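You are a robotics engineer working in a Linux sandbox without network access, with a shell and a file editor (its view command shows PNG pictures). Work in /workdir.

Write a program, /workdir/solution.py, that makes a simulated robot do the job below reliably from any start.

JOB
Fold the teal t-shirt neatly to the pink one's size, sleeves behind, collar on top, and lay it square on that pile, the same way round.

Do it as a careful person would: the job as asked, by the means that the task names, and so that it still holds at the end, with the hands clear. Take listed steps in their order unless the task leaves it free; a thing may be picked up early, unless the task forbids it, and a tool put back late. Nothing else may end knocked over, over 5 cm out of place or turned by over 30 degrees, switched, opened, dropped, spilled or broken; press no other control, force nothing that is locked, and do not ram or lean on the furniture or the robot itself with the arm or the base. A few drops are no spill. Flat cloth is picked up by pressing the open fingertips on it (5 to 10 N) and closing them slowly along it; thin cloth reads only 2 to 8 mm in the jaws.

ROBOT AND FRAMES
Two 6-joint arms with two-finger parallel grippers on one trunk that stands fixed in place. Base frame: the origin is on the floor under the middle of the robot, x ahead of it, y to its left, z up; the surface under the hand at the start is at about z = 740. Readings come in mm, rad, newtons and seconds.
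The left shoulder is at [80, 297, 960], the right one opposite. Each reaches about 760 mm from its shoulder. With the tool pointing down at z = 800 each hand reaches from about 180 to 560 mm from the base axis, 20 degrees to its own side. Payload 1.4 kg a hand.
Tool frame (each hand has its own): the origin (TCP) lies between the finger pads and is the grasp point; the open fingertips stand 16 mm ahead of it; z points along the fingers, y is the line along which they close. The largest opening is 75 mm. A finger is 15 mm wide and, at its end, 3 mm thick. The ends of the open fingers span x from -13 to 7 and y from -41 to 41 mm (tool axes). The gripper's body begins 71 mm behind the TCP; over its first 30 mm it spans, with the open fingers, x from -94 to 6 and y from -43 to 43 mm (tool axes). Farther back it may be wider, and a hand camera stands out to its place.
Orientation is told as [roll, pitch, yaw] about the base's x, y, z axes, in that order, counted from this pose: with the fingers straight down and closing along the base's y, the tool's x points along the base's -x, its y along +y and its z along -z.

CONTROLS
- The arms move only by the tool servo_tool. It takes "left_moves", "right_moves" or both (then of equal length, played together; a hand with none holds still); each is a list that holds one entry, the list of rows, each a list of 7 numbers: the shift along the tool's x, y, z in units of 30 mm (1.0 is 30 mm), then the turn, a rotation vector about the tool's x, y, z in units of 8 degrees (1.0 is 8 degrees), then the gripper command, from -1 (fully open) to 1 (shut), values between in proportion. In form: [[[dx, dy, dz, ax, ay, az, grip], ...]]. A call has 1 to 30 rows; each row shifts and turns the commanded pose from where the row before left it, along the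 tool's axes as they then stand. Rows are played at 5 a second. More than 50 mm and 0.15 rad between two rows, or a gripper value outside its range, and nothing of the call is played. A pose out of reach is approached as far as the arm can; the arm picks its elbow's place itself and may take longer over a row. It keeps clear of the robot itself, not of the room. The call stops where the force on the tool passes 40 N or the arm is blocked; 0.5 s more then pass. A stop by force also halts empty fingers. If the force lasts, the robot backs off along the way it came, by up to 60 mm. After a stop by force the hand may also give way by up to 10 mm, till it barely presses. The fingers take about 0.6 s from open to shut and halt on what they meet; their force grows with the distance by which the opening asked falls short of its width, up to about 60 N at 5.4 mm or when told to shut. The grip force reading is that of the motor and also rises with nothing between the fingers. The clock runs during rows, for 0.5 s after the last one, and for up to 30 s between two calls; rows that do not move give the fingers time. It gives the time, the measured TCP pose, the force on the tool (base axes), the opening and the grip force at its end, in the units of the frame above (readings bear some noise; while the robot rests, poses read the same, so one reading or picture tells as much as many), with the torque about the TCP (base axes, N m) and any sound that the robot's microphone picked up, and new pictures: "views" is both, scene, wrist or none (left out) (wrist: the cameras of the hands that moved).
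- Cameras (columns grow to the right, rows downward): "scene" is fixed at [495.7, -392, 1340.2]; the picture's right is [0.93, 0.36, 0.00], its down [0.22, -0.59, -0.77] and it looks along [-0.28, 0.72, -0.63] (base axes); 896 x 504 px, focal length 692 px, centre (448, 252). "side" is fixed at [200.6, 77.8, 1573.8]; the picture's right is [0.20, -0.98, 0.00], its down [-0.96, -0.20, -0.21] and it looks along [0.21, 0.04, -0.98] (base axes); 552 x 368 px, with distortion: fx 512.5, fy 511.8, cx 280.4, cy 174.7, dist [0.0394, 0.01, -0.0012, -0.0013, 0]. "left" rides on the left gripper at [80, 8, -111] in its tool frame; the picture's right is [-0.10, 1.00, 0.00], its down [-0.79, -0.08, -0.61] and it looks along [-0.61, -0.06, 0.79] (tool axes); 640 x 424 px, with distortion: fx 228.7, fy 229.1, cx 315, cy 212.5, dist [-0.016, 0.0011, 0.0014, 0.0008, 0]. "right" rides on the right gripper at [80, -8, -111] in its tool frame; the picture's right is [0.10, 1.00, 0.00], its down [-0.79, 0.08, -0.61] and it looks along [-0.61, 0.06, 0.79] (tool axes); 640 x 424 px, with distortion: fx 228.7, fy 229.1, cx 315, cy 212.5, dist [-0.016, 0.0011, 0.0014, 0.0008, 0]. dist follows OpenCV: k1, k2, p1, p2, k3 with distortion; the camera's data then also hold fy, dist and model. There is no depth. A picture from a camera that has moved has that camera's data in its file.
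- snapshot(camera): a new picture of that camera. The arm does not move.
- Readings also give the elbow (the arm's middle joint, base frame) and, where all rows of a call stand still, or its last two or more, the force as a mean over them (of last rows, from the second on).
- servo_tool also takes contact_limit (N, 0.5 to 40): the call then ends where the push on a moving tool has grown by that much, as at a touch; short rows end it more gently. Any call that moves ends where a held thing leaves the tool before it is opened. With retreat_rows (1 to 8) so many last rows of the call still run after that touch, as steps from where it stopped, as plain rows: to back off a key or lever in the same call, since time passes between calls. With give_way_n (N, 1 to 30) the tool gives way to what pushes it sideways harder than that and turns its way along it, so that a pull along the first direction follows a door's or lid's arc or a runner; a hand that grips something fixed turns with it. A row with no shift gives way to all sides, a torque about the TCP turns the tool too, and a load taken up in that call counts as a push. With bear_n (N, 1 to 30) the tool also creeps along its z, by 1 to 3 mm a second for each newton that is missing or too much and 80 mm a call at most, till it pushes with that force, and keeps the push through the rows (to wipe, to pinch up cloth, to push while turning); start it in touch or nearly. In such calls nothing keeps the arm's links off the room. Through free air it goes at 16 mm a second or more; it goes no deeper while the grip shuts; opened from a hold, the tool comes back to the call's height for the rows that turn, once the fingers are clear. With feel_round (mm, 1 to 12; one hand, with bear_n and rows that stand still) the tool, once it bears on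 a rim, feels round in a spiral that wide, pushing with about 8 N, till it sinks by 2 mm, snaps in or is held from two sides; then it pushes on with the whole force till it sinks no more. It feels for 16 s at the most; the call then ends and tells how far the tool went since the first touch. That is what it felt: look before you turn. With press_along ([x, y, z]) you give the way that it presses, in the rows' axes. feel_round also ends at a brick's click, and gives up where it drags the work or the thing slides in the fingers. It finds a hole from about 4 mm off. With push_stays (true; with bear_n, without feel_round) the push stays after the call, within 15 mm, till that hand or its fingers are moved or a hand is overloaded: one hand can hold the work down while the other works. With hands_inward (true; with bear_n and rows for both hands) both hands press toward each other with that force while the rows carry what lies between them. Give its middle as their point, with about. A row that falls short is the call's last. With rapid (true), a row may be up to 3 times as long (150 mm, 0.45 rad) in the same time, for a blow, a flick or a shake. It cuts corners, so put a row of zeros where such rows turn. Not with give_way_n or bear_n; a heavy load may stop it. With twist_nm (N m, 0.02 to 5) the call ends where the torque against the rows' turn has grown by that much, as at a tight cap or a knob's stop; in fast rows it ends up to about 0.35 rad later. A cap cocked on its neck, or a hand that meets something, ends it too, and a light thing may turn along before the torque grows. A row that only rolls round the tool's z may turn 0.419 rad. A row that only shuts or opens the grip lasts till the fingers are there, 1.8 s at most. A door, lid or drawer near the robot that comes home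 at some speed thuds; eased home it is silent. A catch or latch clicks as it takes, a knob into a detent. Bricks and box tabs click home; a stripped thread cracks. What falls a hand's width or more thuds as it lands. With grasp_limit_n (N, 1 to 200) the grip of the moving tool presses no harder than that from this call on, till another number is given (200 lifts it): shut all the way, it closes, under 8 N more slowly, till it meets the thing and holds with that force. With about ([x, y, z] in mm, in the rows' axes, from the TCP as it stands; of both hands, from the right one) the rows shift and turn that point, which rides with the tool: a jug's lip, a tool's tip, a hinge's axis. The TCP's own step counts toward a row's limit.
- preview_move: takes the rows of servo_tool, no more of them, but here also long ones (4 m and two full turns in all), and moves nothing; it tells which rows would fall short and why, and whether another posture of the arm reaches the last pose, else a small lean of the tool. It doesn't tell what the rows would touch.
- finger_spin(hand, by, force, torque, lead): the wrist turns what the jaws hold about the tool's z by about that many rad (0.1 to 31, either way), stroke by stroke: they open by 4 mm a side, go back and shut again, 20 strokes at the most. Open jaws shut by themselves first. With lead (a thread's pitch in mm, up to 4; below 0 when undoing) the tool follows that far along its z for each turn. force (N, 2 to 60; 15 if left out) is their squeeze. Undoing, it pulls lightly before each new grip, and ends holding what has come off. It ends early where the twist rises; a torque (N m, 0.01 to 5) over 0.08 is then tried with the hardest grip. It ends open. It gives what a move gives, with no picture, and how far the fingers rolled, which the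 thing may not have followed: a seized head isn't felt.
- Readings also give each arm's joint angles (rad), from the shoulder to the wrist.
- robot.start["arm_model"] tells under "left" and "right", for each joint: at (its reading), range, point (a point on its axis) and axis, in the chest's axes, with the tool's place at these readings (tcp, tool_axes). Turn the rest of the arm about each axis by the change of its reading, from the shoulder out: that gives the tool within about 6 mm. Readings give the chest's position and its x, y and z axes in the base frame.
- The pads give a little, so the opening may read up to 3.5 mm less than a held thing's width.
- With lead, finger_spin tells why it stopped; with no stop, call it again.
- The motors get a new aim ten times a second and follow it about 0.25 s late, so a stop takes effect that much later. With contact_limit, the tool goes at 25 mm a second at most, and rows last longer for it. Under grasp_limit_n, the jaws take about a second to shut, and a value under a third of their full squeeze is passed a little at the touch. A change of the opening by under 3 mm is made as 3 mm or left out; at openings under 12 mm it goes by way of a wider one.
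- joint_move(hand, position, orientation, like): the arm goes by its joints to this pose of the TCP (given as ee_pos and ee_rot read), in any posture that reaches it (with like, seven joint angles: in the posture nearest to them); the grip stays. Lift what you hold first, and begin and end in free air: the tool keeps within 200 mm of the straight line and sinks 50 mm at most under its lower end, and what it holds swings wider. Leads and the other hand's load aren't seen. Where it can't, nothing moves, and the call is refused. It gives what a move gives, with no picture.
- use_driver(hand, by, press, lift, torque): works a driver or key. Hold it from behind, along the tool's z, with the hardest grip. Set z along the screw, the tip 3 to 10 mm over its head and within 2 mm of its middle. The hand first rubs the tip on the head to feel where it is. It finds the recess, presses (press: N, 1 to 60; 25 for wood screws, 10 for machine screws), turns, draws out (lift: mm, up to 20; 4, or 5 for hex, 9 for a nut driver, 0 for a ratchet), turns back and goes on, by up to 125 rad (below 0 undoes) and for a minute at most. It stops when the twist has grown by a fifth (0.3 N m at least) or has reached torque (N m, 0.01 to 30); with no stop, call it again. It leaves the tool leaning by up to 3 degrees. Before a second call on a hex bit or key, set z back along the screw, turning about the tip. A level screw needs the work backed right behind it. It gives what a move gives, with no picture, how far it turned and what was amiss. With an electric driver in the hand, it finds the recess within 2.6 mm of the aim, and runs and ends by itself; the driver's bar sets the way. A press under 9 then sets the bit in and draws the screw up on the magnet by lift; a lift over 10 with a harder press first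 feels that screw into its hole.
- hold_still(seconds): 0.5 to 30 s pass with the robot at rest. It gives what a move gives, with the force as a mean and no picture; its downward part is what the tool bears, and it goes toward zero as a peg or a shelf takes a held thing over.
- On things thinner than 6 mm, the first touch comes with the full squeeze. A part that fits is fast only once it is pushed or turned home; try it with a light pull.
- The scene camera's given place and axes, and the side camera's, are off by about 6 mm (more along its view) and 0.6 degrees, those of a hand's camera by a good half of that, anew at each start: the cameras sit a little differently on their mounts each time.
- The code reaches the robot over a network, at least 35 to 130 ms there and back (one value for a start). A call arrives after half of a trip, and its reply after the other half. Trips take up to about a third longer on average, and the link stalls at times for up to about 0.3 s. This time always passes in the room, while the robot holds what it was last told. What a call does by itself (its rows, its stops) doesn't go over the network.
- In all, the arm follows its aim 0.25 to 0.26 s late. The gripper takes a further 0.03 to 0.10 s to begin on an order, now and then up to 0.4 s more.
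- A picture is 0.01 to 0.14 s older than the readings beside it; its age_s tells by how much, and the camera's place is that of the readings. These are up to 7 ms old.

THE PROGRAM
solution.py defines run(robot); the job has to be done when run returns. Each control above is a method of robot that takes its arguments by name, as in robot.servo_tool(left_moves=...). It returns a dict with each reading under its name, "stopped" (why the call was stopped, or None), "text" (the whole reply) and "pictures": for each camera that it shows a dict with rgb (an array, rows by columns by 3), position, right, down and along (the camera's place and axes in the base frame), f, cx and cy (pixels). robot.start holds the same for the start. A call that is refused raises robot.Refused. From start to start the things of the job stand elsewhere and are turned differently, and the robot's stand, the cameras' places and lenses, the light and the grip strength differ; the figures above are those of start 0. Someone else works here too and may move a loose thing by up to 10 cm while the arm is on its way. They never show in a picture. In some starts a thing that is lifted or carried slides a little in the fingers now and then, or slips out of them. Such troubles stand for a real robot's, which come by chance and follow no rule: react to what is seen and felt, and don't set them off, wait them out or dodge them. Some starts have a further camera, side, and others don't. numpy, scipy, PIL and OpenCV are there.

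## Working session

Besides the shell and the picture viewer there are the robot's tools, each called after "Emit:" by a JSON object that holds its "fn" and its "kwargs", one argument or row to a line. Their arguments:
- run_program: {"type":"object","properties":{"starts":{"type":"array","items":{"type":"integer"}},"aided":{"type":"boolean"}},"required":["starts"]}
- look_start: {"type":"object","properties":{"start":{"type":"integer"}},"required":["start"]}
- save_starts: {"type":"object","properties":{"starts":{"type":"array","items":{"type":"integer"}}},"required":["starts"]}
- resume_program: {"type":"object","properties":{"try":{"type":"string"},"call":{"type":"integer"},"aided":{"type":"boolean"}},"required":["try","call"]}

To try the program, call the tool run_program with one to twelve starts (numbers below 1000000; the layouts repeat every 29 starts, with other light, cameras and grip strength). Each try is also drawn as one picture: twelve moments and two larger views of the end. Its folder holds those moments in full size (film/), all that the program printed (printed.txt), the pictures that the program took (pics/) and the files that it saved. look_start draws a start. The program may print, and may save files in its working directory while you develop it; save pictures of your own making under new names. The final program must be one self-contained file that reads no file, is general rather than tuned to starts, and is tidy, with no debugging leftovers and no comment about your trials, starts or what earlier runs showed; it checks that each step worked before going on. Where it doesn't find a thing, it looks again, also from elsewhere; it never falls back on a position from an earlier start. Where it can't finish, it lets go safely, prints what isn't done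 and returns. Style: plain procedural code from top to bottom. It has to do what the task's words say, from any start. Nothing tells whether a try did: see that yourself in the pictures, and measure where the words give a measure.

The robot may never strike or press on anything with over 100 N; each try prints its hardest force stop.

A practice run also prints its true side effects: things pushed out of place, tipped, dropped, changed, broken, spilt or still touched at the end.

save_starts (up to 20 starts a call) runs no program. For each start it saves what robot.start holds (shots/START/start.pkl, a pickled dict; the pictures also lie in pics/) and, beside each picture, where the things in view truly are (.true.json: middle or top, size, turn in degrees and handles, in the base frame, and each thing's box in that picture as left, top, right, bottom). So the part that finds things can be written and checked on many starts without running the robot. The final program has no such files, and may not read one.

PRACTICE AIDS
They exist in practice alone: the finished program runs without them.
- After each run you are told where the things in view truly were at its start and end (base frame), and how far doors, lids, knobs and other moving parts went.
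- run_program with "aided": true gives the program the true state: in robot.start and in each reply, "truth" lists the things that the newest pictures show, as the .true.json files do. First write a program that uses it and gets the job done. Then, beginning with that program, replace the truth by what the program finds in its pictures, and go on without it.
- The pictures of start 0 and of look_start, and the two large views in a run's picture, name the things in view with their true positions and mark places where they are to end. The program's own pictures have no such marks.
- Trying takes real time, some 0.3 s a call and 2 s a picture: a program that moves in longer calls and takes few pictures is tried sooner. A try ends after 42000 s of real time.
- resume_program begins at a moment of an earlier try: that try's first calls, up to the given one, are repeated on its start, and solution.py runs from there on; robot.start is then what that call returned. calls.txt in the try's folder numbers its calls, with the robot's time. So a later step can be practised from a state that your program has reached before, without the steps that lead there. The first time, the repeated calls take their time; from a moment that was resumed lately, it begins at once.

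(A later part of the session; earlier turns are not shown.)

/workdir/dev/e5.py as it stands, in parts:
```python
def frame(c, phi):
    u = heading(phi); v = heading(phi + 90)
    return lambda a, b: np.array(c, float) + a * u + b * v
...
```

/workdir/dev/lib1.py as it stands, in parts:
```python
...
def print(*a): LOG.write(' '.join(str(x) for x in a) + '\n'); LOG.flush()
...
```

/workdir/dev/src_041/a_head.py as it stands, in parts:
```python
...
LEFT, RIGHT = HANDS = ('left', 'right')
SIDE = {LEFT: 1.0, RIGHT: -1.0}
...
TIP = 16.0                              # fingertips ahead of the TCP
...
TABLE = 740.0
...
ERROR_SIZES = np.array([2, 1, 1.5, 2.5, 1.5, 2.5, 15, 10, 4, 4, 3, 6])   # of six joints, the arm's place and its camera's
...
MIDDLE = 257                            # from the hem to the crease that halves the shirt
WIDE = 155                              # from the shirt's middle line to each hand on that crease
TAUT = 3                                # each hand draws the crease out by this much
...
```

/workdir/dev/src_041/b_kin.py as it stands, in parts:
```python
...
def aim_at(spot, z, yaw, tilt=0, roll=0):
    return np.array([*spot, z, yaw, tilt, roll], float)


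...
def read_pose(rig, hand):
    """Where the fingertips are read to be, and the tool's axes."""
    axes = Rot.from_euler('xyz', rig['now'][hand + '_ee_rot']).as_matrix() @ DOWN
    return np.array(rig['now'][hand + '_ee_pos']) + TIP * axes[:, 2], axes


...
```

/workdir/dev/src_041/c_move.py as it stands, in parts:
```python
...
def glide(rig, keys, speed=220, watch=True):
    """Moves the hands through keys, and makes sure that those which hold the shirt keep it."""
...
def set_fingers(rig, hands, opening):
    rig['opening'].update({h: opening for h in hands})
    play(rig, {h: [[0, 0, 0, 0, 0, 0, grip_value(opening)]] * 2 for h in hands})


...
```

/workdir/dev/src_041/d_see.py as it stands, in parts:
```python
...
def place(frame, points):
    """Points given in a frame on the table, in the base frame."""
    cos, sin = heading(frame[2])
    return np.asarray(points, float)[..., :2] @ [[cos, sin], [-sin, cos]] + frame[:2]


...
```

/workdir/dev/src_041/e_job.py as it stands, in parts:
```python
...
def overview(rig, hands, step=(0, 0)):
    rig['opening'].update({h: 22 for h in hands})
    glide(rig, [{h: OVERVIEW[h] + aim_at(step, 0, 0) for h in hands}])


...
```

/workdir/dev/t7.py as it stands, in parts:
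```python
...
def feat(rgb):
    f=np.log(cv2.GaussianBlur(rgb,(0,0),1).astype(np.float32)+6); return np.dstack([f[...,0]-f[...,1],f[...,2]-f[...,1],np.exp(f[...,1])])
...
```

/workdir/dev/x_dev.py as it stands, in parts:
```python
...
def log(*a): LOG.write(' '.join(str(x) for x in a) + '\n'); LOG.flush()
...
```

```bash
cd /workdir; cat > dev/feat.py <<'E'
import glob,re,sys,numpy as np
np.set_printoptions(precision=2,suppress=True,linewidth=200)
R=[]
def nums(s): return [float(x) for x in re.findall(r'-?\d+\.?\d*',s)]
for b in sys.argv[1].split(','):
    for d in sorted(glob.glob(f'/workdir/runs/{b}_start*')):
        t=open(d+'/log.txt').read()
        L=[[int(x) for x in re.findall(r'-?\d+',l)][:4] for l in open(d+'/printed.txt') if l.startswith('Its')]
        if not L or 'inspect' not in t: continue
        t1=t[:t.index('widest')]
        fh=re.findall(r'find_halved \(array\(\[(.*?)\]\), array\(\[(.*?)\]',t1)[-1]; cr=np.array(nums(fh[0])); nk=np.array(nums(fh[1]))
        gl=nums(re.findall(r"grips \{'left': array\(\[([^\]]*)\]\)\}",t1)[-1]); gr=nums(re.findall(r"grips \{'right': array\(\[([^\]]*)\]\)\}",t1)[-1])
        c,s=np.cos(np.radians(cr[2])),np.sin(np.radians(cr[2])); dx=np.array(gr[:2])-gl[:2]; along=dx@[c,s]; aside=dx@[-s,c]
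        wl=float(re.findall(r'take_side/pinch/shift .* l .* w (\S+)',t1)[-1]); wr=float(re.findall(r'take_side/pinch/shift .* r .* w (\S+)',t1)[-1])
        sw=-float(re.findall(r'widest_swing (\S+)',t)[0]); ins=re.findall(r'inspect \w+ \[(.*?)\] \[(.*?)\]',t)[0]; sh=nums(ins[0]); off=nums(ins[1])
        pile=nums(re.findall(r'= follow_pile \[(.*?)\]',t)[-1]); nL=len(re.findall(r"grips \{'left': array\(\[([^\]]*)\]\)\}",t1))
        ln=(nk[:2]-cr[:2])@[c,s]
        R.append([int(b),int(d.split('start')[1]),nk[2]-cr[2],np.degrees(np.arctan2(aside,along)),along,ln,wl,wr,sw,pile[0],pile[2],cr[2],nL,sh[-1],*L[0],*off])
R=np.array(R); names='b s nk turn along ln wl wr sw px ph crh nL pleat far left near right o1 o2 o3'.split()
np.save('/tmp/feat.npy',R)
print(' '.join('%6s'%n for n in names))
for r in R[np.argsort(R[:,3])]: print(' '.join('%6.1f'%x if i>1 else '%6d'%x for i,x in enumerate(r)))
y=(R[:,13]>0.8)*1.0
for i in range(2,13): print(names[i],'%.2f'%np.corrcoef(R[:,i],y)[0,1])
E
python3 dev/feat.py 032,033,034,035,040,041
```

```text
     b      s     nk   turn  along     ln     wl     wr     sw     px     ph    crh     nL  pleat    far   left   near  right     o1     o2     o3
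    41    251   -0.6   -1.9  199.6  229.6    3.2    5.4   87.0  344.0   -7.2    7.5    3.0    0.5   18.0   -6.0    0.0   -6.0  -10.5  -16.1   -1.1
    35    147    1.1   -0.8  210.5  231.0    1.7    4.8   53.0  346.3    6.0    5.5    3.0    0.1   39.0    2.0   -7.0  -14.0  -18.9  -20.3   -9.6
    40    215   -0.1   -0.1  194.8  218.4    4.5    3.9   87.0  307.4    1.7    3.1    1.0    0.6    5.0    3.0    1.0   14.0   -2.0   14.3   13.1
    41    244    0.8    1.0  199.0  223.2    5.1    5.4   87.0  306.2    1.9    2.2    1.0    0.3    7.0   -4.0   -1.0    9.0   -1.2    7.0   13.9
    32     92    0.5    1.1  195.2  223.9    3.8    5.7   84.0  337.2   -8.4    3.5    1.0    0.7   15.0    3.0   -8.0    8.0   -8.1    8.6    7.4
    35    181    1.5    1.2  200.1  225.5    4.2    5.0   85.0  396.0    2.7    2.5    1.0    0.1   15.0    6.0   -5.0   -5.0   -5.8  -10.3   -1.0
    32    107    0.4    1.2  189.7  228.7    4.8    5.3   64.0  443.9    5.8    1.6    1.0    0.1   25.0    8.0    0.0  -24.0  -15.9  -25.6  -19.7
    40    209    2.7    1.5  192.3  222.2    4.2    4.4   87.0  357.4   -8.6    4.3    1.0    3.2    4.0    6.0   -1.0    0.0   -9.6    0.1   -2.6
    35    150    1.5    2.0  198.2  222.7    4.8    5.3   87.0  331.8   -7.8    2.5    1.0    0.2   16.0   13.0   -5.0   -2.0   -5.3   -2.7   -0.1
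    40    198    1.3    2.0  200.9  225.9    5.4    5.1   87.0  342.1   -3.1    0.7    1.0    0.2    6.0    8.0    2.0   10.0    2.3   10.4   12.7
    34    165    0.3    2.0  200.4  230.5    4.3    5.1   66.0  443.3    5.3    1.7    1.0    0.1   14.0    2.0    3.0   -1.0   -2.6   -1.4    0.3
    34    166    0.3    2.1  193.1  223.1    3.2    5.2   76.0  391.4   13.4    2.7    1.0    0.7   12.0    3.0   -3.0    0.0   -3.1   -2.5    4.6
    35    156    1.4    2.2  193.2  226.7    2.2    4.3   87.0  371.8    3.7    0.6    1.0    0.1   22.0    6.0   -1.0   -9.0  -15.3  -11.8   -4.8
    34    149    1.9    2.3  201.2  228.1    3.8    5.5   84.0  385.3   -5.3    3.1    1.0    0.1    3.0    2.0    0.0   -4.0   -0.7   -4.7   -0.4
    34    146    0.6    2.4  197.6  227.7    3.6    4.9   56.0  323.4    2.0    1.4    1.0    0.1   12.0    1.0    9.0   -5.0    6.7  -11.4   -0.7
    35    160    0.8    2.4  199.7  230.1    3.8    5.2   87.0  364.3   -5.5    2.2    1.0    0.1   10.0   10.0    0.0   -7.0   -0.6   -8.2   -2.8
    34    161    0.8    2.7  197.5  225.6    4.6    4.0   80.0  306.6    2.4    3.2    1.0    0.4    8.0   11.0    0.0    1.0    0.7   -2.0    6.0
    35    159    0.5    2.7  199.0  226.7    4.8    4.0   87.0  373.3   11.4    1.5    1.0    0.3    6.0   -4.0   11.0    8.0    8.1    8.3    8.4
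    32     96    1.8    2.8  194.0  228.5    4.5    5.7   84.0  385.2  -11.0    1.2    1.0    0.2   16.0    7.0   -5.0  -10.0   -9.0  -14.3   -5.2
    34    152    0.9    2.8  191.2  221.4    4.3    4.0   84.0  389.1    4.1    4.1    1.0    0.3    9.0    6.0   -1.0   -9.0   -1.8   -9.6   -5.2
    40    194    1.9    2.9  199.2  229.0    4.1    5.4   63.0  442.8    5.3    0.1    1.0    0.3   16.0   -4.0   -4.0   -1.0  -17.0   -1.4    0.8
    35    157    1.1    3.0  197.2  228.0    2.6    4.9   87.0  299.3    1.2    1.9    1.0    0.3   14.0    7.0   -1.0    3.0   -2.1    2.2    7.7
    35    153    1.7    3.1  196.8  226.9    3.8    4.8   87.0  402.3    1.0    0.3    1.0    1.8    5.0    7.0   -4.0   -9.0  -12.5   -9.4   -4.6
    32     99    0.8    3.1  191.3  222.6    4.4    5.2   84.0  312.1    2.8    4.2    1.0    0.7   10.0    6.0   -1.0    0.0   -3.9   -1.1    3.4
    40    204    1.1    3.1  190.3  220.7    5.6    5.3   59.0  321.4    1.2    1.9    1.0    2.1   12.0    0.0   -1.0  -10.0   -6.7  -10.4  -10.9
    34    145    1.8    3.1  199.8  225.7    4.6    4.3   84.0  338.3    2.1    1.2    1.0    0.2   19.0    9.0   -9.0   -6.0  -12.0   -7.8   -2.5
    41    255    1.3    3.3  193.3  223.6    5.3    5.1   87.0  423.8    4.7    2.7    1.0    0.6    4.0    4.0    4.0   -3.0    4.3   -3.7   -0.8
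    41    240    1.6    3.4  202.5  233.2    3.3    5.3   87.0  401.0   -0.0    0.4    1.0    0.7    7.0    2.0   11.0   -8.0   11.0  -12.0   -3.0
    35    163    1.8    3.5  196.2  226.8    3.8    6.3   87.0  392.8    7.0    1.2    1.0    0.3    0.0    0.0   10.0    3.0   10.3    2.2    7.2
    41    258    1.6    3.7  190.7  221.0    3.2    5.1   71.0  354.3   15.5    2.4    1.0    0.6    6.0    1.0    1.0    5.0    1.7    5.1    7.8
    32     88    1.3    3.8  181.9  229.3    4.5    3.9   58.0  327.5    3.2    2.7    1.0    0.7   10.0    9.0   18.0   -5.0   15.3   -5.7  -12.1
    34    158    1.8    3.8  197.8  238.1    3.2    5.4   84.0  489.4    6.6   -0.8    1.0    0.2    6.0    0.0   10.0   -1.0   10.7   -2.4    2.0
    41    234    1.4    3.9  194.7  232.3    4.0    5.6   57.0  342.9    5.5   -0.4    1.0    0.2   17.0    0.0   -1.0   -7.0   -7.7   -7.0   -9.0
    34    173    1.8    4.3  192.2  228.3    4.3    5.3   84.0  456.2    0.6    1.2    1.0    0.2    0.0    0.0   19.0    9.0   19.6    9.3    7.7
    40    200    2.2    4.4  190.0  220.6    5.0    5.4   87.0  357.2   15.1    1.8    1.0    0.9   15.0   -3.0   -4.0    8.0   -4.1    9.0    4.3
    32    106    0.2    4.5  193.1  224.2    4.4    3.8   84.0  330.7   -7.6    2.8    1.0    0.3    6.0    0.0    9.0    9.0    9.7    9.6   12.5
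    32    101    3.7    4.7  177.5  221.1    3.0    5.2   84.0  377.6   11.1    0.3    1.0    3.3   11.0    3.0   -3.0   -5.0   -4.0  -13.4   -0.8
    41    238    2.4    4.7  185.4  216.0    6.4    4.2   87.0  360.2   -8.4    1.6    1.0    2.9    1.0    0.0    4.0   -9.0    5.0  -10.9   -4.2
    34    170    2.7    4.8  194.0  224.7    4.8    5.1   84.0  442.7   -6.2   -0.7    1.0    0.2    4.0    2.0    6.0  -12.0    5.6  -13.2   -7.4
    34    148    2.7    4.8  195.1  225.7    4.0    4.3   84.0  380.3   -8.7   -1.7    1.0    0.1    4.0    3.0    1.0    9.0    1.9    8.9    6.1
    32    114    3.6    4.9  189.9  226.3    3.9    5.2   76.0  457.2    2.6    0.4    1.0    0.2   20.0    5.0   -2.0  -15.0   -2.8  -20.2  -10.9
    32    113    0.8    4.9  175.8  220.1    4.4    5.2   84.0  359.9   15.1    3.2    1.0    0.2   24.0    9.0  -12.0   -2.0  -20.9   -3.0   -0.6
    33    123   -0.3    4.9  183.8  219.2    3.0    4.5   84.0  394.0    2.5    3.3    1.0    0.7    5.0   26.0    4.0    1.0    1.8    0.8   -0.0
    35    151    2.7    4.9  189.6  220.4    5.4    5.1   87.0  361.2   -8.1    1.3    1.0    1.6  -12.0    0.0   12.0   -6.0   12.6   -7.3   -1.4
    33    143    3.7    5.0  192.5  226.4    4.3    5.6   78.0  466.7    3.1    1.3    1.0    0.2   14.0   18.0    0.0  -14.0   -0.5  -14.9  -14.0
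    41    259    2.9    5.2  192.9  226.8    4.2    5.0   75.0  460.3    2.6    2.1    1.0    1.2    7.0   -1.0    5.0   11.0    5.6   11.7   -1.0
    34    155    2.9    5.2  188.4  219.2    3.8    5.0   84.0  404.6   10.1    1.1    1.0    0.2    4.0    2.0    5.0   -7.0    6.0  -15.8   -2.8
    41    254    3.8    6.1  193.7  224.6    4.8    5.5   61.0  338.3   10.8    0.2    1.0    1.2    6.0   -1.0   -5.0    6.0  -13.0    1.5   11.2
    35    162    4.4    6.8  192.5  223.7    3.4    5.0   87.0  439.0   -9.7    1.6    1.0    0.4   13.0    1.0   -5.0    1.0   -5.5    1.2    0.4
    32    100    2.0    6.9  179.8  231.6    2.8    5.6   78.0  495.6    7.6    1.0    1.0    0.1   12.0    2.0   -3.0  -12.0   -3.9  -21.7   -7.6
    41    252    4.5    6.9  191.8  222.7    3.2    5.2   61.0  441.9    4.8   -1.5    1.0    0.8    7.0    3.0    6.0    8.0    3.6    8.3   -0.6
    41    245    3.4    7.0  191.0  226.3    4.2    5.5   73.0  490.2    6.8   -0.4    1.0    0.4   12.0   -5.0    3.0    0.0    3.7    0.3    1.7
    33    133    2.7    7.2  173.0  217.9    2.6    5.9   84.0  433.0  -10.4    0.3    1.0    0.8    4.0    6.0    4.0   -7.0    4.8   -7.9   -6.5
    41    233    4.8    7.3  190.5  221.7    4.0    4.3   59.0  317.5    1.8    2.2    1.0    1.9   13.0    5.0    0.0    8.0   -4.5    8.7    2.6
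    33    117    0.3    7.5  189.7  217.1    3.1    3.9   56.0  322.6    1.2    2.7    1.0    2.9   -7.0    9.0    9.0   -4.0    9.7   -4.9   -2.9
    33    142    3.6    8.5  169.1  214.3    3.3    4.2   72.0  361.6   15.2    2.4    1.0    0.2   10.0    3.0   -1.0    1.0   -1.4    1.6    1.1
    33    119    2.8    8.8  185.3  216.9    3.5    4.5   84.0  384.3   -8.7    3.2    1.0    4.6   -5.0    4.0    5.0   -6.0    5.7  -10.6   -1.4
    33    128    3.9    8.8  170.7  216.1    3.1    4.9   84.0  303.8    1.3    0.1    1.0    1.1    4.0    0.0    6.0    0.0    6.3   -0.6   -1.2
    35    154    6.1    9.1  185.2  216.8    4.9    5.2   87.0  393.4  -11.2   -0.1    1.0    0.3   -5.0    1.0   21.0   -1.0   21.9   -1.1   -3.4
    32    109    3.2    9.3  191.0  221.2    4.5    3.9   64.0  338.4   11.5    2.8    1.0    0.3   -1.0    3.0   14.0   -8.0   14.5  -14.3   -3.8
    33    136    4.3    9.3  169.9  215.5    3.7    6.5   58.0  435.2    4.7    1.7    1.0    0.9   17.0    3.0   -5.0    1.0   -5.2   -1.4    3.6
    33    141    4.5    9.5  171.4  217.0    3.5    5.4   84.0  444.5   -5.6   -0.5    1.0    1.6   -5.0   -3.0   17.0   -8.0   17.6  -19.2   -3.3
    33    118    4.4    9.5  168.8  214.4    3.9    5.4   62.0  341.6    5.7    0.6    1.0    0.2   -1.0    0.0   16.0   -7.0   16.3  -20.1   -2.5
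    33    138    4.5    9.5  170.0  215.5    4.0    4.7   58.0  336.4   10.5    1.5    1.0    4.6    7.0    9.0    0.0    0.0   -5.2    0.1   -6.7
    33    129    5.3   19.0  173.3  220.1    3.8    4.8   78.0  491.1    7.1   -0.3    1.0    3.2  -28.0   11.0   30.0   -6.0   30.0  -12.3   -1.1
nk 0.46
turn 0.46
along -0.44
ln -0.49
wl 0.03
wr 0.01
sw -0.17
px -0.00
ph -0.06
crh -0.18
nL -0.11
```

```bash
cd /workdir; cat dev/half.py | head -40; cat dev/multi.py | head -40; sed -n 28,66p runs/041_start251/log.txt | cut -c1-170
```

```text
"""rectified views of the halved shirt: left overview and right close view"""
import sys,re; sys.path.insert(0,'/workdir/dev')
from fin import *
def rect(path,ctr,R=(130,170),s=0.75,z=746):
    c=corrected(path); X,Y=np.meshgrid(np.arange(R[0],-R[0],-s)+ctr[0],np.arange(R[1],-R[1],-s)+ctr[1],indexing='ij')
    uv=project(c,np.stack([X,Y,np.full_like(X,z)],-1)).astype(np.float32)
    im=np.ascontiguousarray(cv2.remap(c['rgb'],uv[...,0],uv[...,1],cv2.INTER_CUBIC)[:,:,::-1]); cv2.putText(im,path.split('runs/')[-1],(4,14),0,0.45,(0,255,255),1); return im
if __name__=='__main__':
    ds=sorted(glob.glob(f'/workdir/runs/{sys.argv[1]}_start*'),key=lambda d:int(d.split('start')[-1])); A=[];B=[]
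    for d in ds:
        pics=sorted(glob.glob(d+'/pics/*.png')); 
        solo=lambda cam:[p for p in pics if p.endswith(cam+'.png') and sum(q.split('/')[-1][:3]==p.split('/')[-1][:3] for q in pics)==1]
        l=[p for p in solo('left') if int(p.split('/')[-1][:3])>25][0]; r=[p for p in solo('right') if p>l][0]
        A.append(rect(l,(410,10),(170,270),1.15)); B.append(rect(r,(490,70),(90,170),0.73))
    grid(A,4,'/tmp/a.png'); grid(B,4,'/tmp/b.png')
import sys; sys.path.insert(0,'/workdir/dev')
from fin import *
def mload(p):
    c=pickle.load(open(p[:-4]+'.pkl','rb')); c={k:(np.array(v) if isinstance(v,list) else v) for k,v in c.items()}; c['rgb']=cv2.imread(p)[...,::-1]; return c
def crop(p,f,size=190,box=(-170,60,-160,70),z=800):
    c=mload(p); a=np.radians(f[2]); U,V=np.meshgrid(np.linspace(box[1],box[0],size),np.linspace(box[3],box[2],size),indexing='ij')
    X=f[0]+U*np.cos(a)-V*np.sin(a); Y=f[1]+U*np.sin(a)+V*np.cos(a)
    uv=project(c,np.stack([X,Y,np.full_like(X,z)],-1)).astype(np.float32)
    im=np.ascontiguousarray(cv2.remap(np.ascontiguousarray(c['rgb']),uv[...,0],uv[...,1],cv2.INTER_CUBIC)[:,:,::-1]); return im
if __name__=='__main__':
    names=sys.argv[3]; rows=[]; what=sys.argv[4]
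    for s in sys.argv[2].split(','):
        d=f'/workdir/runs/{sys.argv[1]}_start{s}'; f=frame_of(d); row=[]
        for n in names:
            cam='side' if s in ('9','26','8') else 'scene'
            if what=='end':
                p=glob.glob(f'{d}/m_?{n}_end_{cam}.png')[0]; im=crop(p,f)
            else:
                p=glob.glob(f'{d}/m_?{n}_{what}_left.png')[0]; im=cv2.resize(cv2.imread(p)[40:400,280:640],(190,190),interpolation=cv2.INTER_AREA)
            g=im[...,1][(im[...,2].astype(int)*1.4<im[...,1])]; im=(im*(150/max(np.percentile(g,80),1) if len(g)>100 else 1)).clip(0,255).astype(np.uint8)
            cv2.putText(im,s+' '+p.split('m_')[-1][:2],(3,13),0,0.45,(0,255,255),1); row.append(im)
        rows.append(np.hstack(row))
    cv2.imwrite('/tmp/a.png',np.vstack(rows))
 35 take_middle                t=54.7 r [449.6 -63.2 871.1] [ 1. -1. 69.] F [-7. -4. -1.] w 22.0 0.0  wall 145
    match take_middle frame [190.1  88.9   0.1] moved [-3.3  2.5 -0.7] lean [-0.2 -0.1 -0.5] met 0.99 1025
    match take_middle frame [192.9  83.8   1.1] moved [-0.5 -2.5  0.3] lean [ 0.4  0.  -1.4] met 1.00 1122
  grips {'left': array([446.8, 244.4, -79.9,   0. ]), 'right': array([452.8, -66.2,  71.1,   0. ])}
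 39 take_middle/pinch          t=56.3 l [449.5 243.5 782.4] [  3.  -3. -81.] F [ 3. -2. -0.] w 41.8 0.0  wall 152
 39 take_middle/pinch          t=56.3 r [455.  -63.8 782.4] [ 1. -2. 69.] F [-5. -2.  1.] w 42.1 0.0  wall 152
    stirred [0, 0, 0]
 41 take_middle/pinch          t=57.6 l [447.1 244.2 756.1] [  2.  -3. -81.] F [-0.  1.  1.] w 41.8 0.0  wall 155
 41 take_middle/pinch          t=57.6 r [453.3 -68.3 756.6] [ 1. -2. 69.] F [-0.  0.  1.] w 42.1 0.1  wall 155
 42 take_middle/pinch/bear     t=59.7 l [445.9 244.9 738.3] [  3.  -3. -81.] F [-2.  0.  4.] w 41.8 0.2  wall 193
 43 take_middle/pinch/bear     t=61.9 r [451.3 -69.8 738.1] [ 1. -2. 69.] F [1. 1. 4.] w 42.1 0.0  wall 349
 44 take_middle/pinch/bear     t=69.3 l [446.9 245.1 741. ] [  4.  -2. -81.] F [ 1. -1.  1.] w 4.0 19.5 refused: the controller broke the call off; the robot may have mov
 45 take_middle/pinch/bear     t=73.3 r [451.8 -69.1 736.9] [ 0. -3. 69.] F [-4. -2.  8.] w 3.2 51.6  wall 1160
 46 take_middle/pinch/set_fingers t=74.2 l [446.8 245.1 740.9] [  4.  -2. -81.] F [0. 0. 2.] w 4.0 19.1  wall 1200
 46 take_middle/pinch/set_fingers t=74.2 r [451.9 -69.  737.2] [ 0. -3. 69.] F [-0.  0.  7.] w 3.2 51.8  wall 1200
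 47 take_middle/pinch/shift    t=75.6 l [446.2 244.6 782.9] [  2.  -3. -81.] F [ 4. -1. -1.] w 4.0 19.3  wall 1263
 47 take_middle/pinch/shift    t=75.6 r [446.9 -72.6 760.8] [ 2. -0. 69.] F [ 5.  3. -3.] w 3.2 51.9  wall 1263
 48 halve                      t=79.0 l [ 576.6  177.  1033.5] [ 23. -16. -85.] F [-6.  2. -5.] w 4.0 19.3  wall 1402
 48 halve                      t=79.0 r [ 566.  -138.2 1028.2] [-18. -23.  73.] F [5. 2. 1.] w 3.2 51.9  wall 1402
 49 halve                      t=83.3 l [279.4 182.4 765. ] [ -1.  -8. -80.] F [ 1. -0.  1.] w 4.0 19.0  wall 1561
 49 halve                      t=83.3 r [ 308.4 -134.2  756.9] [ 1. -8. 68.] F [0. 1. 1.] w 3.2 51.9  wall 1561
 50 halve/let_go/set_fingers   t=89.0 l [277.1 184.9 764.5] [ -0.  -7. -81.] F [ 1. -0.  0.] w 22.0 0.1  wall 1789
 50 halve/let_go/set_fingers   t=89.0 r [ 303.8 -139.1  754.1] [ 1. -7. 68.] F [-0.  0.  0.] w 22.3 0.1  wall 1789
 51 halve/let_go/shift         t=90.6 l [257.9 187.2 829.4] [  0.  -7. -81.] F [-1.  0. -2.] w 22.0 0.0  wall 1822
 51 halve/let_go/shift         t=90.6 r [ 288.4 -141.1  819.9] [ 2. -6. 68.] F [ 1. -0. -1.] w 22.3 0.1  wall 1822
 52                            t=93.3 r [ 288.8  -66.8 1003.6] [ 6. -1.  2.] F [ 0.  0. -1.] w 22.3 0.0  wall 1827
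    match follow_pile frame [ 343.9 -285.3   -7.5] moved [-0.1 -1.4 -0.3] lean [-0.  -0.   0.1] met 0.99 581
    match follow_pile frame [ 343.8 -285.5   -7.2] moved [ 8.7 67.9  0.1] lean [-0.  0.  0.] met 0.99 581
    match follow_pile frame [ 343.9 -285.3   -7.5] moved [ -8.9 -70.8  -0.3] lean [-0.  -0.   0.1] met 0.99 581
    match follow_pile frame [ 343.9 -285.3   -7.5] moved [ 69.3 -10.2  -0.3] lean [-0.   0.   0.1] met 0.99 581
    match follow_pile frame [ 343.9 -285.4   -7.5] moved [78.1 59.2 -0.3] lean [-0.   0.   0.1] met 0.99 581
    match follow_pile frame [ 343.9 -285.3   -7.5] moved [ 60.5 -79.6  -0.3] lean [-0.   0.   0.1] met 0.99 581
    match follow_pile frame [ 343.9 -285.3   -7.5] moved [-69.5   7.4  -0.3] lean [-0.  -0.   0.1] met 0.99 581
    match follow_pile frame [ 343.9 -285.4   -7.4] moved [-60.7  76.8  -0.2] lean [-0.  -0.   0.1] met 0.99 581
    match follow_pile frame [ 343.9 -285.3   -7.5] moved [-78.3 -62.   -0.3] lean [-0.  -0.   0.1] met 0.99 581
  = follow_pile [ 344.  -283.9   -7.2] 
 54 take_side/find_halved      t=96.6 l [ 284.9  130.3 1001.5] [ -2.  -3. -13.] F [-3.  1. -3.] w 22.0 0.1  wall 1836
 54 take_side/find_halved      t=96.6 r [ 327.  -219.1  980.5] [ 2. -0. 17.] F [1. 0. 1.] w 22.3 0.1  wall 1836
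  = search_print (array([ 21.1, -18.5,   8. ]), np.float32(0.94972813)) 
```

```bash
cd /workdir; for d in runs/041_start* runs/035_start147 runs/035_start151; do echo $d $(grep ' halve  ' $d/log.txt | tail -2 | sed 's/.*t=[0-9.]* //' | cut -c1-24 | tr '\n' ' ') $(grep '= find_halved' $d/log.txt | head -1 | sed 's/array//g' | cut -c16-); done; grep -c 'refused' runs/04*/log.txt runs/03[45]*/log.txt | grep -v ':0'; grep -h refused runs/041*/log.txt | cut -c1-300
```

```text
runs/041_start233 l [309.9 142.2 754. ] [ r [ 314.8 -166.1 757.7] (([299.1, -19.5, 2.2]), ([519.9, 7.5, 7. ]))
runs/041_start234 l [309.1 143.2 757.8] [ r [ 303.5 -170.5 756.6] (([280.7, -13.4, -0.4]), ([513. , -9.6, 1. ]))
runs/041_start238 l [312.7 152.1 756.2] [ r [ 311.5 -157.2 754.7] (([301.7, -16.4, 1.6]), ([517.4, -1.1, 4. ]))
runs/041_start240 l [312.8 179.9 756.9] [ r [ 312.7 -131.7 757.6] (([283.7, 21.1, 0.4]), ([516.9, 28.9, 2. ]))
runs/041_start244 l [310.3 155.6 754.1] [ r [ 311.5 -154.9 757.8] (([293.9, -1.8, 2.2]), ([516.8, 9.8, 3. ]))
runs/041_start245 l [308.4 167.1 757. ] [ r [ 304.6 -144.2 755.4] (([294.7, 4.6, -0.4]), ([521.1, 16.2, 3. ]))
runs/041_start251 l [279.4 182.4 765. ] [ r [ 308.4 -134.2 756.9] (([276.2, 17.3, 7.7]), ([500.4, 48.8, 8. ]))
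runs/041_start252 l [307.7 143.9 755. ] [ r [ 303.3 -168.6 757.2] (([293.6, -12.3, -1.5]), ([516.7, -0.7, 3. ]))
runs/041_start254 l [309.9 142.2 757.6] [ r [ 308.3 -169.1 757.6] (([290.4, -19.9, 0.2]), ([514.9, -4.4, 4. ]))
runs/041_start255 l [311.5 143.3 754.3] [ r [ 311.4 -169.3 754.8] (([290.1, -23.8, 2.7]), ([513.2, -8.2, 4. ]))
runs/041_start258 l [308.5 147.2 757. ] [ r [ 313.8 -166.5 757.8] (([298. , -13.5, 2.4]), ([518.5, 1.9, 4. ]))
runs/041_start259 l [307.8 152.5 754.1] [ r [ 307.4 -165.7 760.2] (([293.7, -9.7, 2.1]), ([519.9, 9.9, 5. ]))
runs/035_start147 l [282.8 149.7 763.8] [ r [ 307.8 -165.9 756.3] (([268.9, -12.6, 5. ]), ([498.1, 19.1, 8. ]))
runs/035_start151 l [314.2 152.8 751.8] [ r [ 313.4 -158.2 756. ] (([305.1, -13. , 1.3]), ([525.2, 2.4, 4. ]))
runs/040_start215/log.txt:1
runs/041_start233/log.txt:1
runs/041_start234/log.txt:2
runs/041_start251/log.txt:1
runs/041_start252/log.txt:1
runs/041_start259/log.txt:1
 44 take_middle/pinch/bear     t=73.1 l [424.3 279.8 741.1] [  1.  -0. -79.] F [ 0. -1.  1.] w 20.5 0.3 refused: the controller broke the call off; the robot may have moved wall 989
 44 take_middle/pinch/bear     t=71.3 l [476.8 298.  739.2] [  5.   0. -83.] F [0. 1. 1.] w 4.0 17.6 refused: the controller broke the call off; the robot may have moved wall 1019
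 45 take_middle/pinch/bear     t=84.1 r [459.2 -10.3 743.4] [ 1. -3. 67.] F [1. 2. 0.] w 3.0 18.4 refused: the controller broke the call off; the robot may have moved wall 1680
 44 take_middle/pinch/bear     t=69.3 l [446.9 245.1 741. ] [  4.  -2. -81.] F [ 1. -1.  1.] w 4.0 19.5 refused: the controller broke the call off; the robot may have moved wall 981
 44 take_middle/pinch/bear     t=72.1 l [497.6 292.3 741.2] [  2.   1. -84.] F [ 0. -1. -0.] w 4.0 18.2 refused: the controller broke the call off; the robot may have moved wall 1044
 44 take_middle/pinch/bear     t=73.1 l [543.3 324.8 741. ] [ -4.   0. -79.] F [3. 0. 0.] w 3.2 59.8 refused: the controller broke the call off; the robot may have moved wall 1045
```

```bash
cd /workdir; for d in runs/041_start* runs/035_start147 runs/035_start151; do echo $d; grep -A0 ' halve  .* l \[' $d/log.txt | sed 's/.*t=//' | cut -c1-90; grep '!!' $d/log.txt | head -3; done; sed -n 1,200p runs/041_start251/calls.txt | cut -c1-200 | sed -n 50,72p
```

```text
runs/041_start233
87.7 l [ 564.8  152.3 1028.9] [ 22. -17. -84.] F [-8.  2. -5.] w 4.0 16.5  wall 1667
--
92.1 l [309.9 142.2 754. ] [  1.  -8. -80.] F [-0. -1.  1.] w 4.0 16.4  wall 1826
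   !! stopped in row 8 (right hand): the held thing left the tool; the commanded pose is now the measured one
runs/041_start234
90.1 l [ 566.3  150.9 1023.6] [ 25. -18. -84.] F [ 7. -3.  2.] w 4.0 17.4  wall 1917
--
94.3 l [309.1 143.2 757.8] [  4.  -9. -80.] F [ 0. -0.  2.] w 4.0 17.7  wall 2133
runs/041_start238
78.6 l [ 566.7  153.4 1026.5] [ 23. -15. -86.] F [ 4. -3.  2.] w 3.2 59.2  wall 1199
--
82.9 l [312.7 152.1 756.2] [  0.  -5. -82.] F [0. 0. 0.] w 3.2 58.9  wall 1381
runs/041_start240
77.6 l [ 564.4  181.4 1029. ] [ 23. -14. -84.] F [ 0. -1.  1.] w 3.3 55.8  wall 1195
--
82.0 l [312.8 179.9 756.9] [ -0.  -4. -80.] F [0. 1. 1.] w 3.3 55.7  wall 1371
runs/041_start244
78.1 l [ 562.6  162.2 1026.7] [ 22. -16. -86.] F [ 0. -0.  0.] w 3.1 60.2  wall 1302
--
82.4 l [310.3 155.6 754.1] [  1.  -8. -81.] F [ 1. -0.  1.] w 3.1 60.2  wall 1498
runs/041_start245
76.2 l [ 567.5  178.9 1025.4] [ 24. -16. -81.] F [ 9. -3.  4.] w 3.2 52.8  wall 1256
--
80.4 l [308.4 167.1 757. ] [  1.  -5. -76.] F [ 1. -0.  1.] w 3.2 53.2  wall 1442
runs/041_start251
79.0 l [ 576.6  177.  1033.5] [ 23. -16. -85.] F [-6.  2. -5.] w 4.0 19.3  wall 1402
--
83.3 l [279.4 182.4 765. ] [ -1.  -8. -80.] F [ 1. -0.  1.] w 4.0 19.0  wall 1561
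   !! left hand out of reach, approached as far as the arm can: row 4 (row 4: the arm would meet the robot's body; short by 0.0 mm and 0.0 rad)
   !! left hand out of reach, approached as far as the arm can: row 1 (row 1: the arm would meet the robot's body; short by 1.0 mm and 0.0 rad)
   !! left hand out of reach, approached as far as the arm can: row 4 (row 4: the arm would meet the robot's body; short by 0.0 mm and 0.0 rad)
runs/041_start252
87.5 l [ 564.4  147.8 1030.1] [ 24. -16. -85.] F [-6.  2. -4.] w 4.0 17.8  wall 1734
--
91.8 l [307.7 143.9 755. ] [  2.  -6. -81.] F [ 1. -1.  0.] w 4.0 17.6  wall 1891
runs/041_start254
82.7 l [ 564.8  145.5 1022.8] [ 25. -16. -88.] F [ 7. -1.  4.] w 3.4 41.1  wall 1469
--
87.0 l [309.9 142.2 757.6] [  4.  -9. -83.] F [ 1. -0.  0.] w 3.4 41.6  wall 1623
runs/041_start255
75.2 l [ 565.6  151.9 1027.7] [ 20. -18. -83.] F [ 1. -0. -0.] w 3.2 55.6  wall 1150
--
79.5 l [311.5 143.3 754.3] [ -0.  -7. -78.] F [ 1. -0.  1.] w 3.2 55.9  wall 1332
runs/041_start258
77.9 l [ 568.2  149.4 1025.2] [ 24. -13. -91.] F [-4.  1. -3.] w 3.6 33.5  wall 1296
--
82.2 l [308.5 147.2 757. ] [  2.  -6. -81.] F [ 2. -1.  0.] w 3.6 32.8  wall 1486
runs/041_start259
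81.8 l [ 569.3  149.7 1031.3] [ 23. -17. -85.] F [-3.  1. -2.] w 3.2 59.7  wall 1444
--
86.1 l [307.8 152.5 754.1] [ -3.  -3. -79.] F [ 3. -1. -1.] w 3.2 60.5  wall 1611
runs/035_start147
79.9 l [ 576.7  143.9 1036.3] [ 24. -23. -86.] F [-5.  1. -3.] w 3.4 49.7 
--
84.2 l [282.8 149.7 763.8] [  1.  -8. -79.] F [ 2. -1.  1.] w 3.4 50.3 
   !! left hand out of reach, approached as far as the arm can: row 3 (row 3: the arm would meet the robot's body; short by 0.0 mm and 0.0 rad)
   !! left hand out of reach, approached as far as the arm can: row 1 (row 1: the arm would meet the robot's body; short by 1.0 mm and 0.0 rad)
   !! left hand out of reach, approached as far as the arm can: row 3 (row 3: the arm would meet the robot's body; short by 0.0 mm and 0.0 rad)
runs/035_start151
78.2 l [ 565.   155.9 1027.8] [ 23. -15. -87.] F [-6.  2. -3.] w 3.2 58.9 
--
82.5 l [314.2 152.8 751.8] [  1.  -5. -82.] F [ 2. -1.  1.] w 3.2 58.7 
   !! stopped in row 8 (right hand): the held thing left the tool; the commanded pose is now the measured one
50 89.0 s servo_tool
51 90.6 s servo_tool
52 93.3 s servo_tool
53 93.4 s snapshot
54 96.6 s servo_tool
55 96.7 s snapshot
56 96.9 s snapshot
57 98.9 s servo_tool
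58 98.9 s snapshot
59 100.1 s servo_tool
60 101.4 s servo_tool
61 102.2 s servo_tool
62 107.9 s servo_tool
63 109.3 s servo_tool
64 110.5 s servo_tool
65 111.7 s servo_tool
66 113.2 s servo_tool
67 114.9 s servo_tool
68 114.9 s snapshot
69 115.3 s snapshot
70 117.3 s servo_tool
71 117.3 s snapshot
72 118.5 s servo_tool
```

```bash
cd /workdir; head -30 dev/trk.py; echo ------; head -30 dev/land.py; echo -----; cat dev/dry3.py | head -80; sed -n 127,160p runs/041_start251/log.txt | cut -c1-150
```

```text
import sys,re,glob,ast,numpy as np
np.set_printoptions(precision=0,suppress=True,linewidth=220)
for d in sorted(glob.glob(f'/workdir/runs/{sys.argv[1]}_start*'),key=lambda d:int(d.split('start')[-1])):
    L=open(d+'/log.txt').read().split('\n'); T=[]
    for l in L:
        m=re.match(r'\s+TRUE (\[\[.*?\]\]) (\[.*?\]) ',l)
        if m: T.append(np.array(ast.literal_eval(m[1])+[ast.literal_eval(m[2])]))
    tip=lambda name,h:[np.array(re.search(r'\[(.*?)\]',l)[1].split(),float) for l in L if name in l and re.search(r't=[\d.]+ '+h,l)]
    l=tip('take_side/pinch/set_f','l')[0]; r=tip('take_side/pinch/set_f','r')[0]
    print(d.split('/')[-1],'neck',T[2][4,:2],T[3][4,:2]-T[2][4,:2],T[4][4,:2]-T[3][4,:2],'hemL',T[2][0,:2]-T[2][4,:2],'hemR',T[2][1,:2]-T[2][4,:2],'L-neck',l[:2]-T[2][4,:2],'R-neck',r[:2]-T[4][4,:2], 'hang hemR',T[5][1]-T[5][4],'slvR',T[5][2]-T[5][4])
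    print('     ',[re.sub(r'\s+',' ',l[20:]) for l in L if 'match take_side' in l])
------
import sys,re,glob,ast,numpy as np
sys.path.insert(0,'/workdir/dev')
from vis import truth
np.set_printoptions(precision=0,suppress=True,linewidth=240)
def pile(s):
    t=[v for k,v in truth(s%29).items() if 'pink' in k][0]; return t
for d in sorted(glob.glob(f'/workdir/runs/{sys.argv[1]}_start*'),key=lambda d:int(d.split('start')[-1])):
    L=open(d+'/log.txt').read().split('\n'); T=[]
    for l in L:
        m=re.match(r'\s+TRUE (\[\[.*?\]\]) (\[.*?\]) ',l)
        if m: T.append(np.array(ast.literal_eval(m[1])+[ast.literal_eval(m[2])]))
    f=np.array(re.search(r"'frame': array\(\[(.*?)\]",[l for l in L if '= find_pile' in l][-1]).group(1).split(','),float)
    a=np.radians(f[2]); R=np.array([[np.cos(a),-np.sin(a)],[np.sin(a),np.cos(a)]])
    w=lambda p:np.r_[(p[:2]-f[:2])@R,p[2]-781].round().astype(int).tolist()
    print(d.split('start')[-1],L[0][4:].replace("'",''),'| slvR',w(T[-5][2]),w(T[-4][2]),w(T[-1][2]),'hemR',w(T[-5][1]),w(T[-4][1]),w(T[-1][1]),'| hemL',w(T[-1][0]),'slvL',w(T[-1][3]),'neck',w(T[-1][4]))
-----
"""Dry run with drawn pictures: code paths, row limits, reach, rough clearance."""
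import sys, os, pickle, json, traceback, numpy as np, cv2
from scipy.spatial.transform import Rotation as Rot
os.environ['DRY']=sys.argv[1]
ns={}; exec(open('/workdir/solution.py').read(), ns)
k={}
for f in ('base','kin','clear'): exec(open(f'/workdir/dev/{f}.py').read(),k)
place,SHIRT=ns['place'],ns['SHIRT']
def col(t,g): return tuple(float(x) for x in ((g+6)*np.exp([t[0],0,t[1]])-6))
def rect(a,b): return np.array([(-a,-b),(a,-b),(a,b),(-a,b)],float)
PRINT=[np.array([(268,-38),(268,54),(360,0)],float),np.array([(346+14*np.cos(a),-42+14*np.sin(a)) for a in np.arange(0,6.3,.3)])]
class Fake:
    class Refused(Exception): pass
    def __init__(s,n):
        s.start=pickle.load(open(f'/workdir/shots/{n}/start.pkl','rb')); T={t['name']:t for t in json.load(open(f'/workdir/shots/{n}/pics/000_scene.true.json'))['things']+json.load(open(f'/workdir/shots/{n}/pics/000_right.true.json'))['things']}
        t=T['teal t-shirt']; oc=np.array(t['own_corners'])[:,:2]; o=(oc[0]+oc[1])/2; u=np.array(t['neck'][:2])-o
        s.chest=np.r_[o,np.degrees(np.arctan2(u[1],u[0]))]; s.teal=(place(s.chest,SHIRT),742); p=T['folded pink t-shirt']; s.pile=np.r_[p['centre'][:2],(p['yaw']+90+90)%180-90]
        s.wall=s.teal[0][:,1].max()+10; s.r=dict(s.start); s.r['text']=''; s.mount={}; s.worst={}
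        for h in ('left','right'):
            c=s.start['pictures'][h]; p,R=k['pose'](s.start,h); s.mount[h]=(R.T@(np.array(c['position'])-p),np.array([c['right'],c['down'],c['along']])@R)
        s.start['pictures']={c:s.draw(c) for c in s.start['pictures']}
    def draw(s,camera):
        c=dict(s.start['pictures'][camera]); c['dist']=[0]*5
        if camera in s.mount:
            p,R=k['pose'](s.r,camera); c['position']=p+R@s.mount[camera][0]; c['right'],c['down'],c['along']=s.mount[camera][1]@R.T
        A=np.array([c['right'],c['down'],c['along']]); H,W=c['rgb'].shape[:2]; im=np.zeros((H,W,3),np.uint8); im[:]=col((.18,-.3),140)
        yy,xx=np.mgrid[:H,:W]; rays=np.dstack([(xx-c['cx'])/c['f'],(yy-c['cy'])/c.get('fy',c['f']),np.ones((H,W))])@A
        for (poly,z),t in sorted((((place(s.pile,rect(122,107.5)),771),(.25,.06)),(s.teal,(-.57,-.02)),*[((place(s.chest,q),s.teal[1]+1),(0,0)) for q in PRINT]),key=lambda a:a[0][1]):
            P=np.array(c['position'])+rays*((z-c['position'][2])/np.minimum(rays[...,2:],-1e-3)); m=np.zeros((1600,2000),np.uint8); cv2.fillPoly(m,[((poly+[0,1000])[:,::-1]).round().astype(np.int32)],1)
            im[m[np.clip(P[...,0].round(),0,1599).astype(int),np.clip(P[...,1].round()+1000,0,1999).astype(int)]>0]=col(t,130)
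        c['rgb']=im; return c
    def snapshot(s,camera):
        return dict(s.r,pictures={camera:s.draw(camera)})
    def preview_move(s,**kw): return dict(text='')
    def hold_still(s,**kw): return s.r
    def servo_tool(s,**kw):
        r=dict(s.r); st=ns['stage'](); P={}; json.dumps(kw); n=len((kw.get('left_moves') or kw.get('right_moves'))[0]); assert 0<n<=30
        for h in('left','right'):
            p,R=k['pose'](r,h); P[h]=[(p,R)]*n
            if h+'_moves' not in kw: continue
            rows=np.array(kw[h+'_moves'][0]); assert len(rows)==n; P[h]=[]
            for row in rows:
                assert np.linalg.norm(row[:3])*30<=50 and np.linalg.norm(row[3:6])*np.radians(8)<=0.15, (st,row)
                p=p+R@row[:3]*30; R=R@Rot.from_rotvec(row[3:6]*np.radians(8)).as_matrix(); P[h].append((p,R))
            if 'bear_n' in kw: p[2]=742-16*R[2,2]
            r[h+'_ee_pos']=p.tolist(); r[h+'_ee_rot']=Rot.from_matrix(R@k['R0']).as_euler('xyz').tolist(); r[h+'_grip_width']=max(5,(1-row[6])*37.5)
        hands=[h for h in P if h+'_moves' in kw]
        g=[k['arm_gap'](a,b) for a,b in zip(P['left'],P['right'])]; m={h[0]:round(float(min(k['margin'](h,*x) for x in P[h])),2) for h in hands}; b={h[0]:round(min(k['body_gap'](h,*x) for x in P[h])) for h in hands}
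        w=max(k['wall_y']('left',*x) for x in P['left']); lean={h[0]:round(np.degrees(np.arccos(np.clip(-P[h][-1][1][2,2],-1,1)))) for h in hands}
        bad=min(g)<22 or min(m.values())<-0.01 or min(b.values())<-10 or w>max(s.wall,405)
        if bad or len(sys.argv)>2: print(sys.argv[1],'%-28s rows %d gap %.0f@%d'%(st,n,min(g),np.argmin(g)),'margin',m,'body',b,'wall %.0f'%w,'lean',lean,'<<<' if bad else '')
        fr=sys._getframe()
        loc={}
        while fr: loc.setdefault(fr.f_code.co_name,fr.f_locals); fr=fr.f_back
        if st.startswith('halve'): s.chest=ns['moved'](loc['halve']['crease'],-260,0); s.teal=(place(loc['halve']['crease'],np.array([(0,182)]+[(u-260,v) for u,v in SHIRT if u>260]+[(0,-182)])),744)
        if st=='take_side' and hands==['left']: s.teal=(s.teal[0]+[-8,20],744)
        if st.startswith('lay_on_pile/let_go'): s.chest=ns['moved'](s.pile,-122-260,0); s.teal=(place(s.pile,rect(122,107)),792)
        r['clock']+=n*0.2+0.6; r['pictures']={}; s.r=r; return r
f=Fake(int(sys.argv[1])%29); ns['run'](f); print(sys.argv[1],'time %.0f'%f.r['clock'])
  = take_side ({'left': np.float64(-108.31011302828358), 'right': np.float64(86.42605250170408)}, np.float64(-1.9522972737538562)) 
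  = widest_swing -87.0 [-28, -28, -30, -30, -30, -28, -30, 0, 0] draw () trim [-6.  0.  0.]
102 lay_on_pile/hang           t=163.5 l [ 265.2   14.6 1175.5] [-79.   1. -17.] F [2. 2. 0.] w 3.2 51.9  wall 3767
102 lay_on_pile/hang           t=163.5 r [ 454.2   18.2 1177. ] [ 23. -48.   4.] F [-2. -1. -2.] w 5.0 33.1  wall 3767
    match lay_on_pile/follow_pile frame [ 346.9 -298.5   -8.3] moved [  2.9 -14.6  -1.1] lean [ 0.1  0.  -0.4] met 1.00 259
    match lay_on_pile/follow_pile frame [ 346.9 -298.9   -8.4] moved [11.7 54.4 -1.2] lean [ 0.1  0.  -0.3] met 1.00 259
    match lay_on_pile/follow_pile frame [ 346.9 -298.1   -8.4] moved [ -5.9 -83.6  -1.2] lean [ 0.2  0.  -0.4] met 1.00 259
    match lay_on_pile/follow_pile frame [ 277.4 -292.8   -7.7] moved [  2.9 -17.7  -0.5] lean [-0.   0.   0.1] met 0.32 259
    match lay_on_pile/follow_pile frame [ 284.  -293.8   -8.4] moved [18.3 50.7 -1.2] lean [-0.   0.   0.1] met 0.33 259
    match lay_on_pile/follow_pile frame [ 282.8 -292.8   -8.5] moved [ -0.5 -87.1  -1.2] lean [-0.  0.  0.] met 0.33 259
    match lay_on_pile/follow_pile frame [ 347.1 -298.5   -8.3] moved [-66.4  -5.8  -1.1] lean [ 0.1  0.  -0.4] met 1.00 259
    match lay_on_pile/follow_pile frame [ 347.  -298.9   -8.4] moved [-57.6  63.2  -1.2] lean [ 0.1  0.  -0.3] met 1.00 259
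    match lay_on_pile/follow_pile frame [ 347.1 -300.3  -11.8] moved [-75.1 -77.   -4.5] lean [ 0.1 -0.  -0.2] met 0.94 259
  = follow_pile [ 344.  -283.9   -7.2] 
  = widest_swing -87.0 [-28, -28, -30, -30, -30, -28, -30, 0, 0] draw (0,) trim [-6.  0.  0.]
104 lay_on_pile                t=166.3 l [ 251.7 -141.1 1186.2] [-84.   0. -36.] F [-6.  3. -3.] w 3.2 52.2  wall 3856
104 lay_on_pile                t=166.3 r [ 443.9 -163.3 1175.4] [ 27. -48.  -3.] F [3. 0. 5.] w 5.0 33.5  wall 3856
105 lay_on_pile                t=170.8 l [ 223.5 -358.2  994.1] [-92.  -3. -39.] F [ 5. -7. -1.] w 3.2 52.1  wall 4014
105 lay_on_pile                t=170.8 r [ 416.3 -387.9  986.8] [ 13. -57.  -1.] F [-1.  0. -0.] w 5.0 32.8  wall 4014
106 lay_on_pile                t=174.6 l [ 247.2 -191.   804.4] [-43.   3. -24.] F [-2.  5.  1.] w 2.9 51.7  wall 4166
106 lay_on_pile                t=174.6 r [ 443.  -216.7  801.9] [ 12. -13.  14.] F [-2. -1.  1.] w 5.0 33.3  wall 4166
107 lay_on_pile                t=175.9 l [ 247.3 -185.6  800.9] [-61.   0. -14.] F [ 1. -1.  2.] w 2.9 52.3  wall 4226
108 lay_on_pile/let_go/set_fingers t=177.3 r [ 443.4 -216.3  801.4] [ 12. -13.  14.] F [-1. -1.  0.] w 22.0 0.0  wall 4271
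109 lay_on_pile/let_go/shift   t=178.9 r [ 449.6 -195.1  865.9] [ 12. -13.  13.] F [-4. -1. -2.] w 22.0 0.1  wall 4319
110 lay_on_pile/inspect        t=181.5 r [ 349.7 -238.7 1042.3] [-8. -8. 71.] F [ 1. -0. -2.] w 22.0 0.0  wall 4389
112 lay_on_pile/inspect        t=183.0 r [ 341.4 -308.6 1043. ] [-10.  -4.  79.] F [1. 0. 1.] w 22.0 0.0  wall 4433
  = search_print (array([ -10.1, -220.9,  -12.2]), np.float32(0.92989135)) 
  = furrow 0.11
  = inspect i1 [0.72, 0.72, 0.68, 0.5, 0.6, 0.54] [-10.5 -16.1  -1.1]
114 lay_on_pile                t=184.8 l [ 243.4 -183.8  800.9] [-42.   6. -22.] F [-2.  2.  0.] w 2.9 52.4  wall 4496
115 lay_on_pile/let_go/set_fingers t=186.0 l [ 242.3 -182.1  800. ] [-42.   6. -22.] F [-1.  1.  1.] w 22.0 0.1  wall 4523
116 lay_on_pile/let_go/shift   t=187.5 l [ 241.2 -158.   858.5] [-40.   6. -22.] F [ 1. -2. -1.] w 22.0 0.0  wall 4551
117 smooth/draw_back           t=189.9 l [ 303.8  148.6 1000.3] [ -2.  -3. -12.] F [ 4. -1.  2.] w 22.0 0.2  wall 4554
118 smooth/draw_back           t=192.7 r [ 280.3 -103.   999.5] [ 5. -1. 14.] F [-2. -0. -1.] w 22.0 0.0  wall 4558
```

```bash
cd /workdir; cat > dev/x_cmd.py <<'E'

import os, time
np.set_printoptions(precision=1, suppress=True, linewidth=200)
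LOG = open('log.txt', 'w')
def log(*a): LOG.write(' '.join(str(x) for x in a) + '\n'); LOG.flush()
CMD = {}
_play = play
def play(rig, rows, **kw):
    for h in rows:
        if h not in CMD:
            tip, R = read_pose(rig, h); CMD[h] = [tip - TIP * R[:, 2], R]
        p, R = CMD[h]
        for row in np.array(rows[h]):
            p = p + R @ row[:3] * 30; R = R @ Rot.from_rotvec(row[3:6] * 8, degrees=True).as_matrix()
        CMD[h] = [p, R]
    _play(rig, rows, **kw)
    for h in rows:
        tip, R = read_pose(rig, h); p, Rc = CMD[h]
        log(h[0], len(rows[h]), 'tip', tip, 'meas-cmd', tip - p - TIP * Rc[:, 2], 'rot', Rot.from_matrix(R @ Rc.T).as_rotvec(degrees=True), np.array(rig['now'][h + '_joint angles']).round(2).tolist() if h + '_joint angles' in rig['now'] else '', rig['now']['stopped'])
    for l in rig['now']['text'].split('\n'):
        if 'reach' in l: log('  !!', l[:200])
def run(robot):
    rig = dict(robot=robot, now=robot.start, opening={h: 22 for h in HANDS}, aim={h: np.zeros(6) for h in HANDS},
               errors={h: np.zeros(len(ERROR_SIZES)) for h in HANDS}, chests=[], picked={})
    def key(frame, u, height):
        return {h: aim_at(place(frame, (u, SIDE[h] * (WIDE + TAUT))), TABLE + 25 + height, frame[2] + {LEFT: -80, RIGHT: 70}[h], 5) for h in HANDS}
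    crease = np.array([298, 20, 0.]); above = np.r_[place(crease, (MIDDLE + 12, 0)), 0]; start = np.array([447, 90, 0.])
    overview(rig, HANDS); log(rig['now']['text'])
    for i in range(3):
        log('--- round', i)
        glide(rig, [key(start, 0, 100)]); glide(rig, [key(start, 0, 25)])
        glide(rig, [key(start + 0.15 * (above - start), 0, 170), key(start + 0.5 * (above - start), 0, 255), key(above, 0, 260)], 140)
        keys = [key(crease, u, height) for u, height in ((MIDDLE + 5, 220), (170, 165), (98, 97), (20, 40), (0, 15))]
        if i < 2: glide(rig, keys, 120)
        else: glide(rig, keys[:2], 120); glide(rig, keys[2:], 120)
        for _ in range(2): set_fingers(rig, HANDS, 22)
        overview(rig, HANDS)
E
cat src/a_head.py src/b_kin.py src/c_move.py src/d_see.py src/e_job.py dev/x_cmd.py > solution.py
```

```text
(no output)
```

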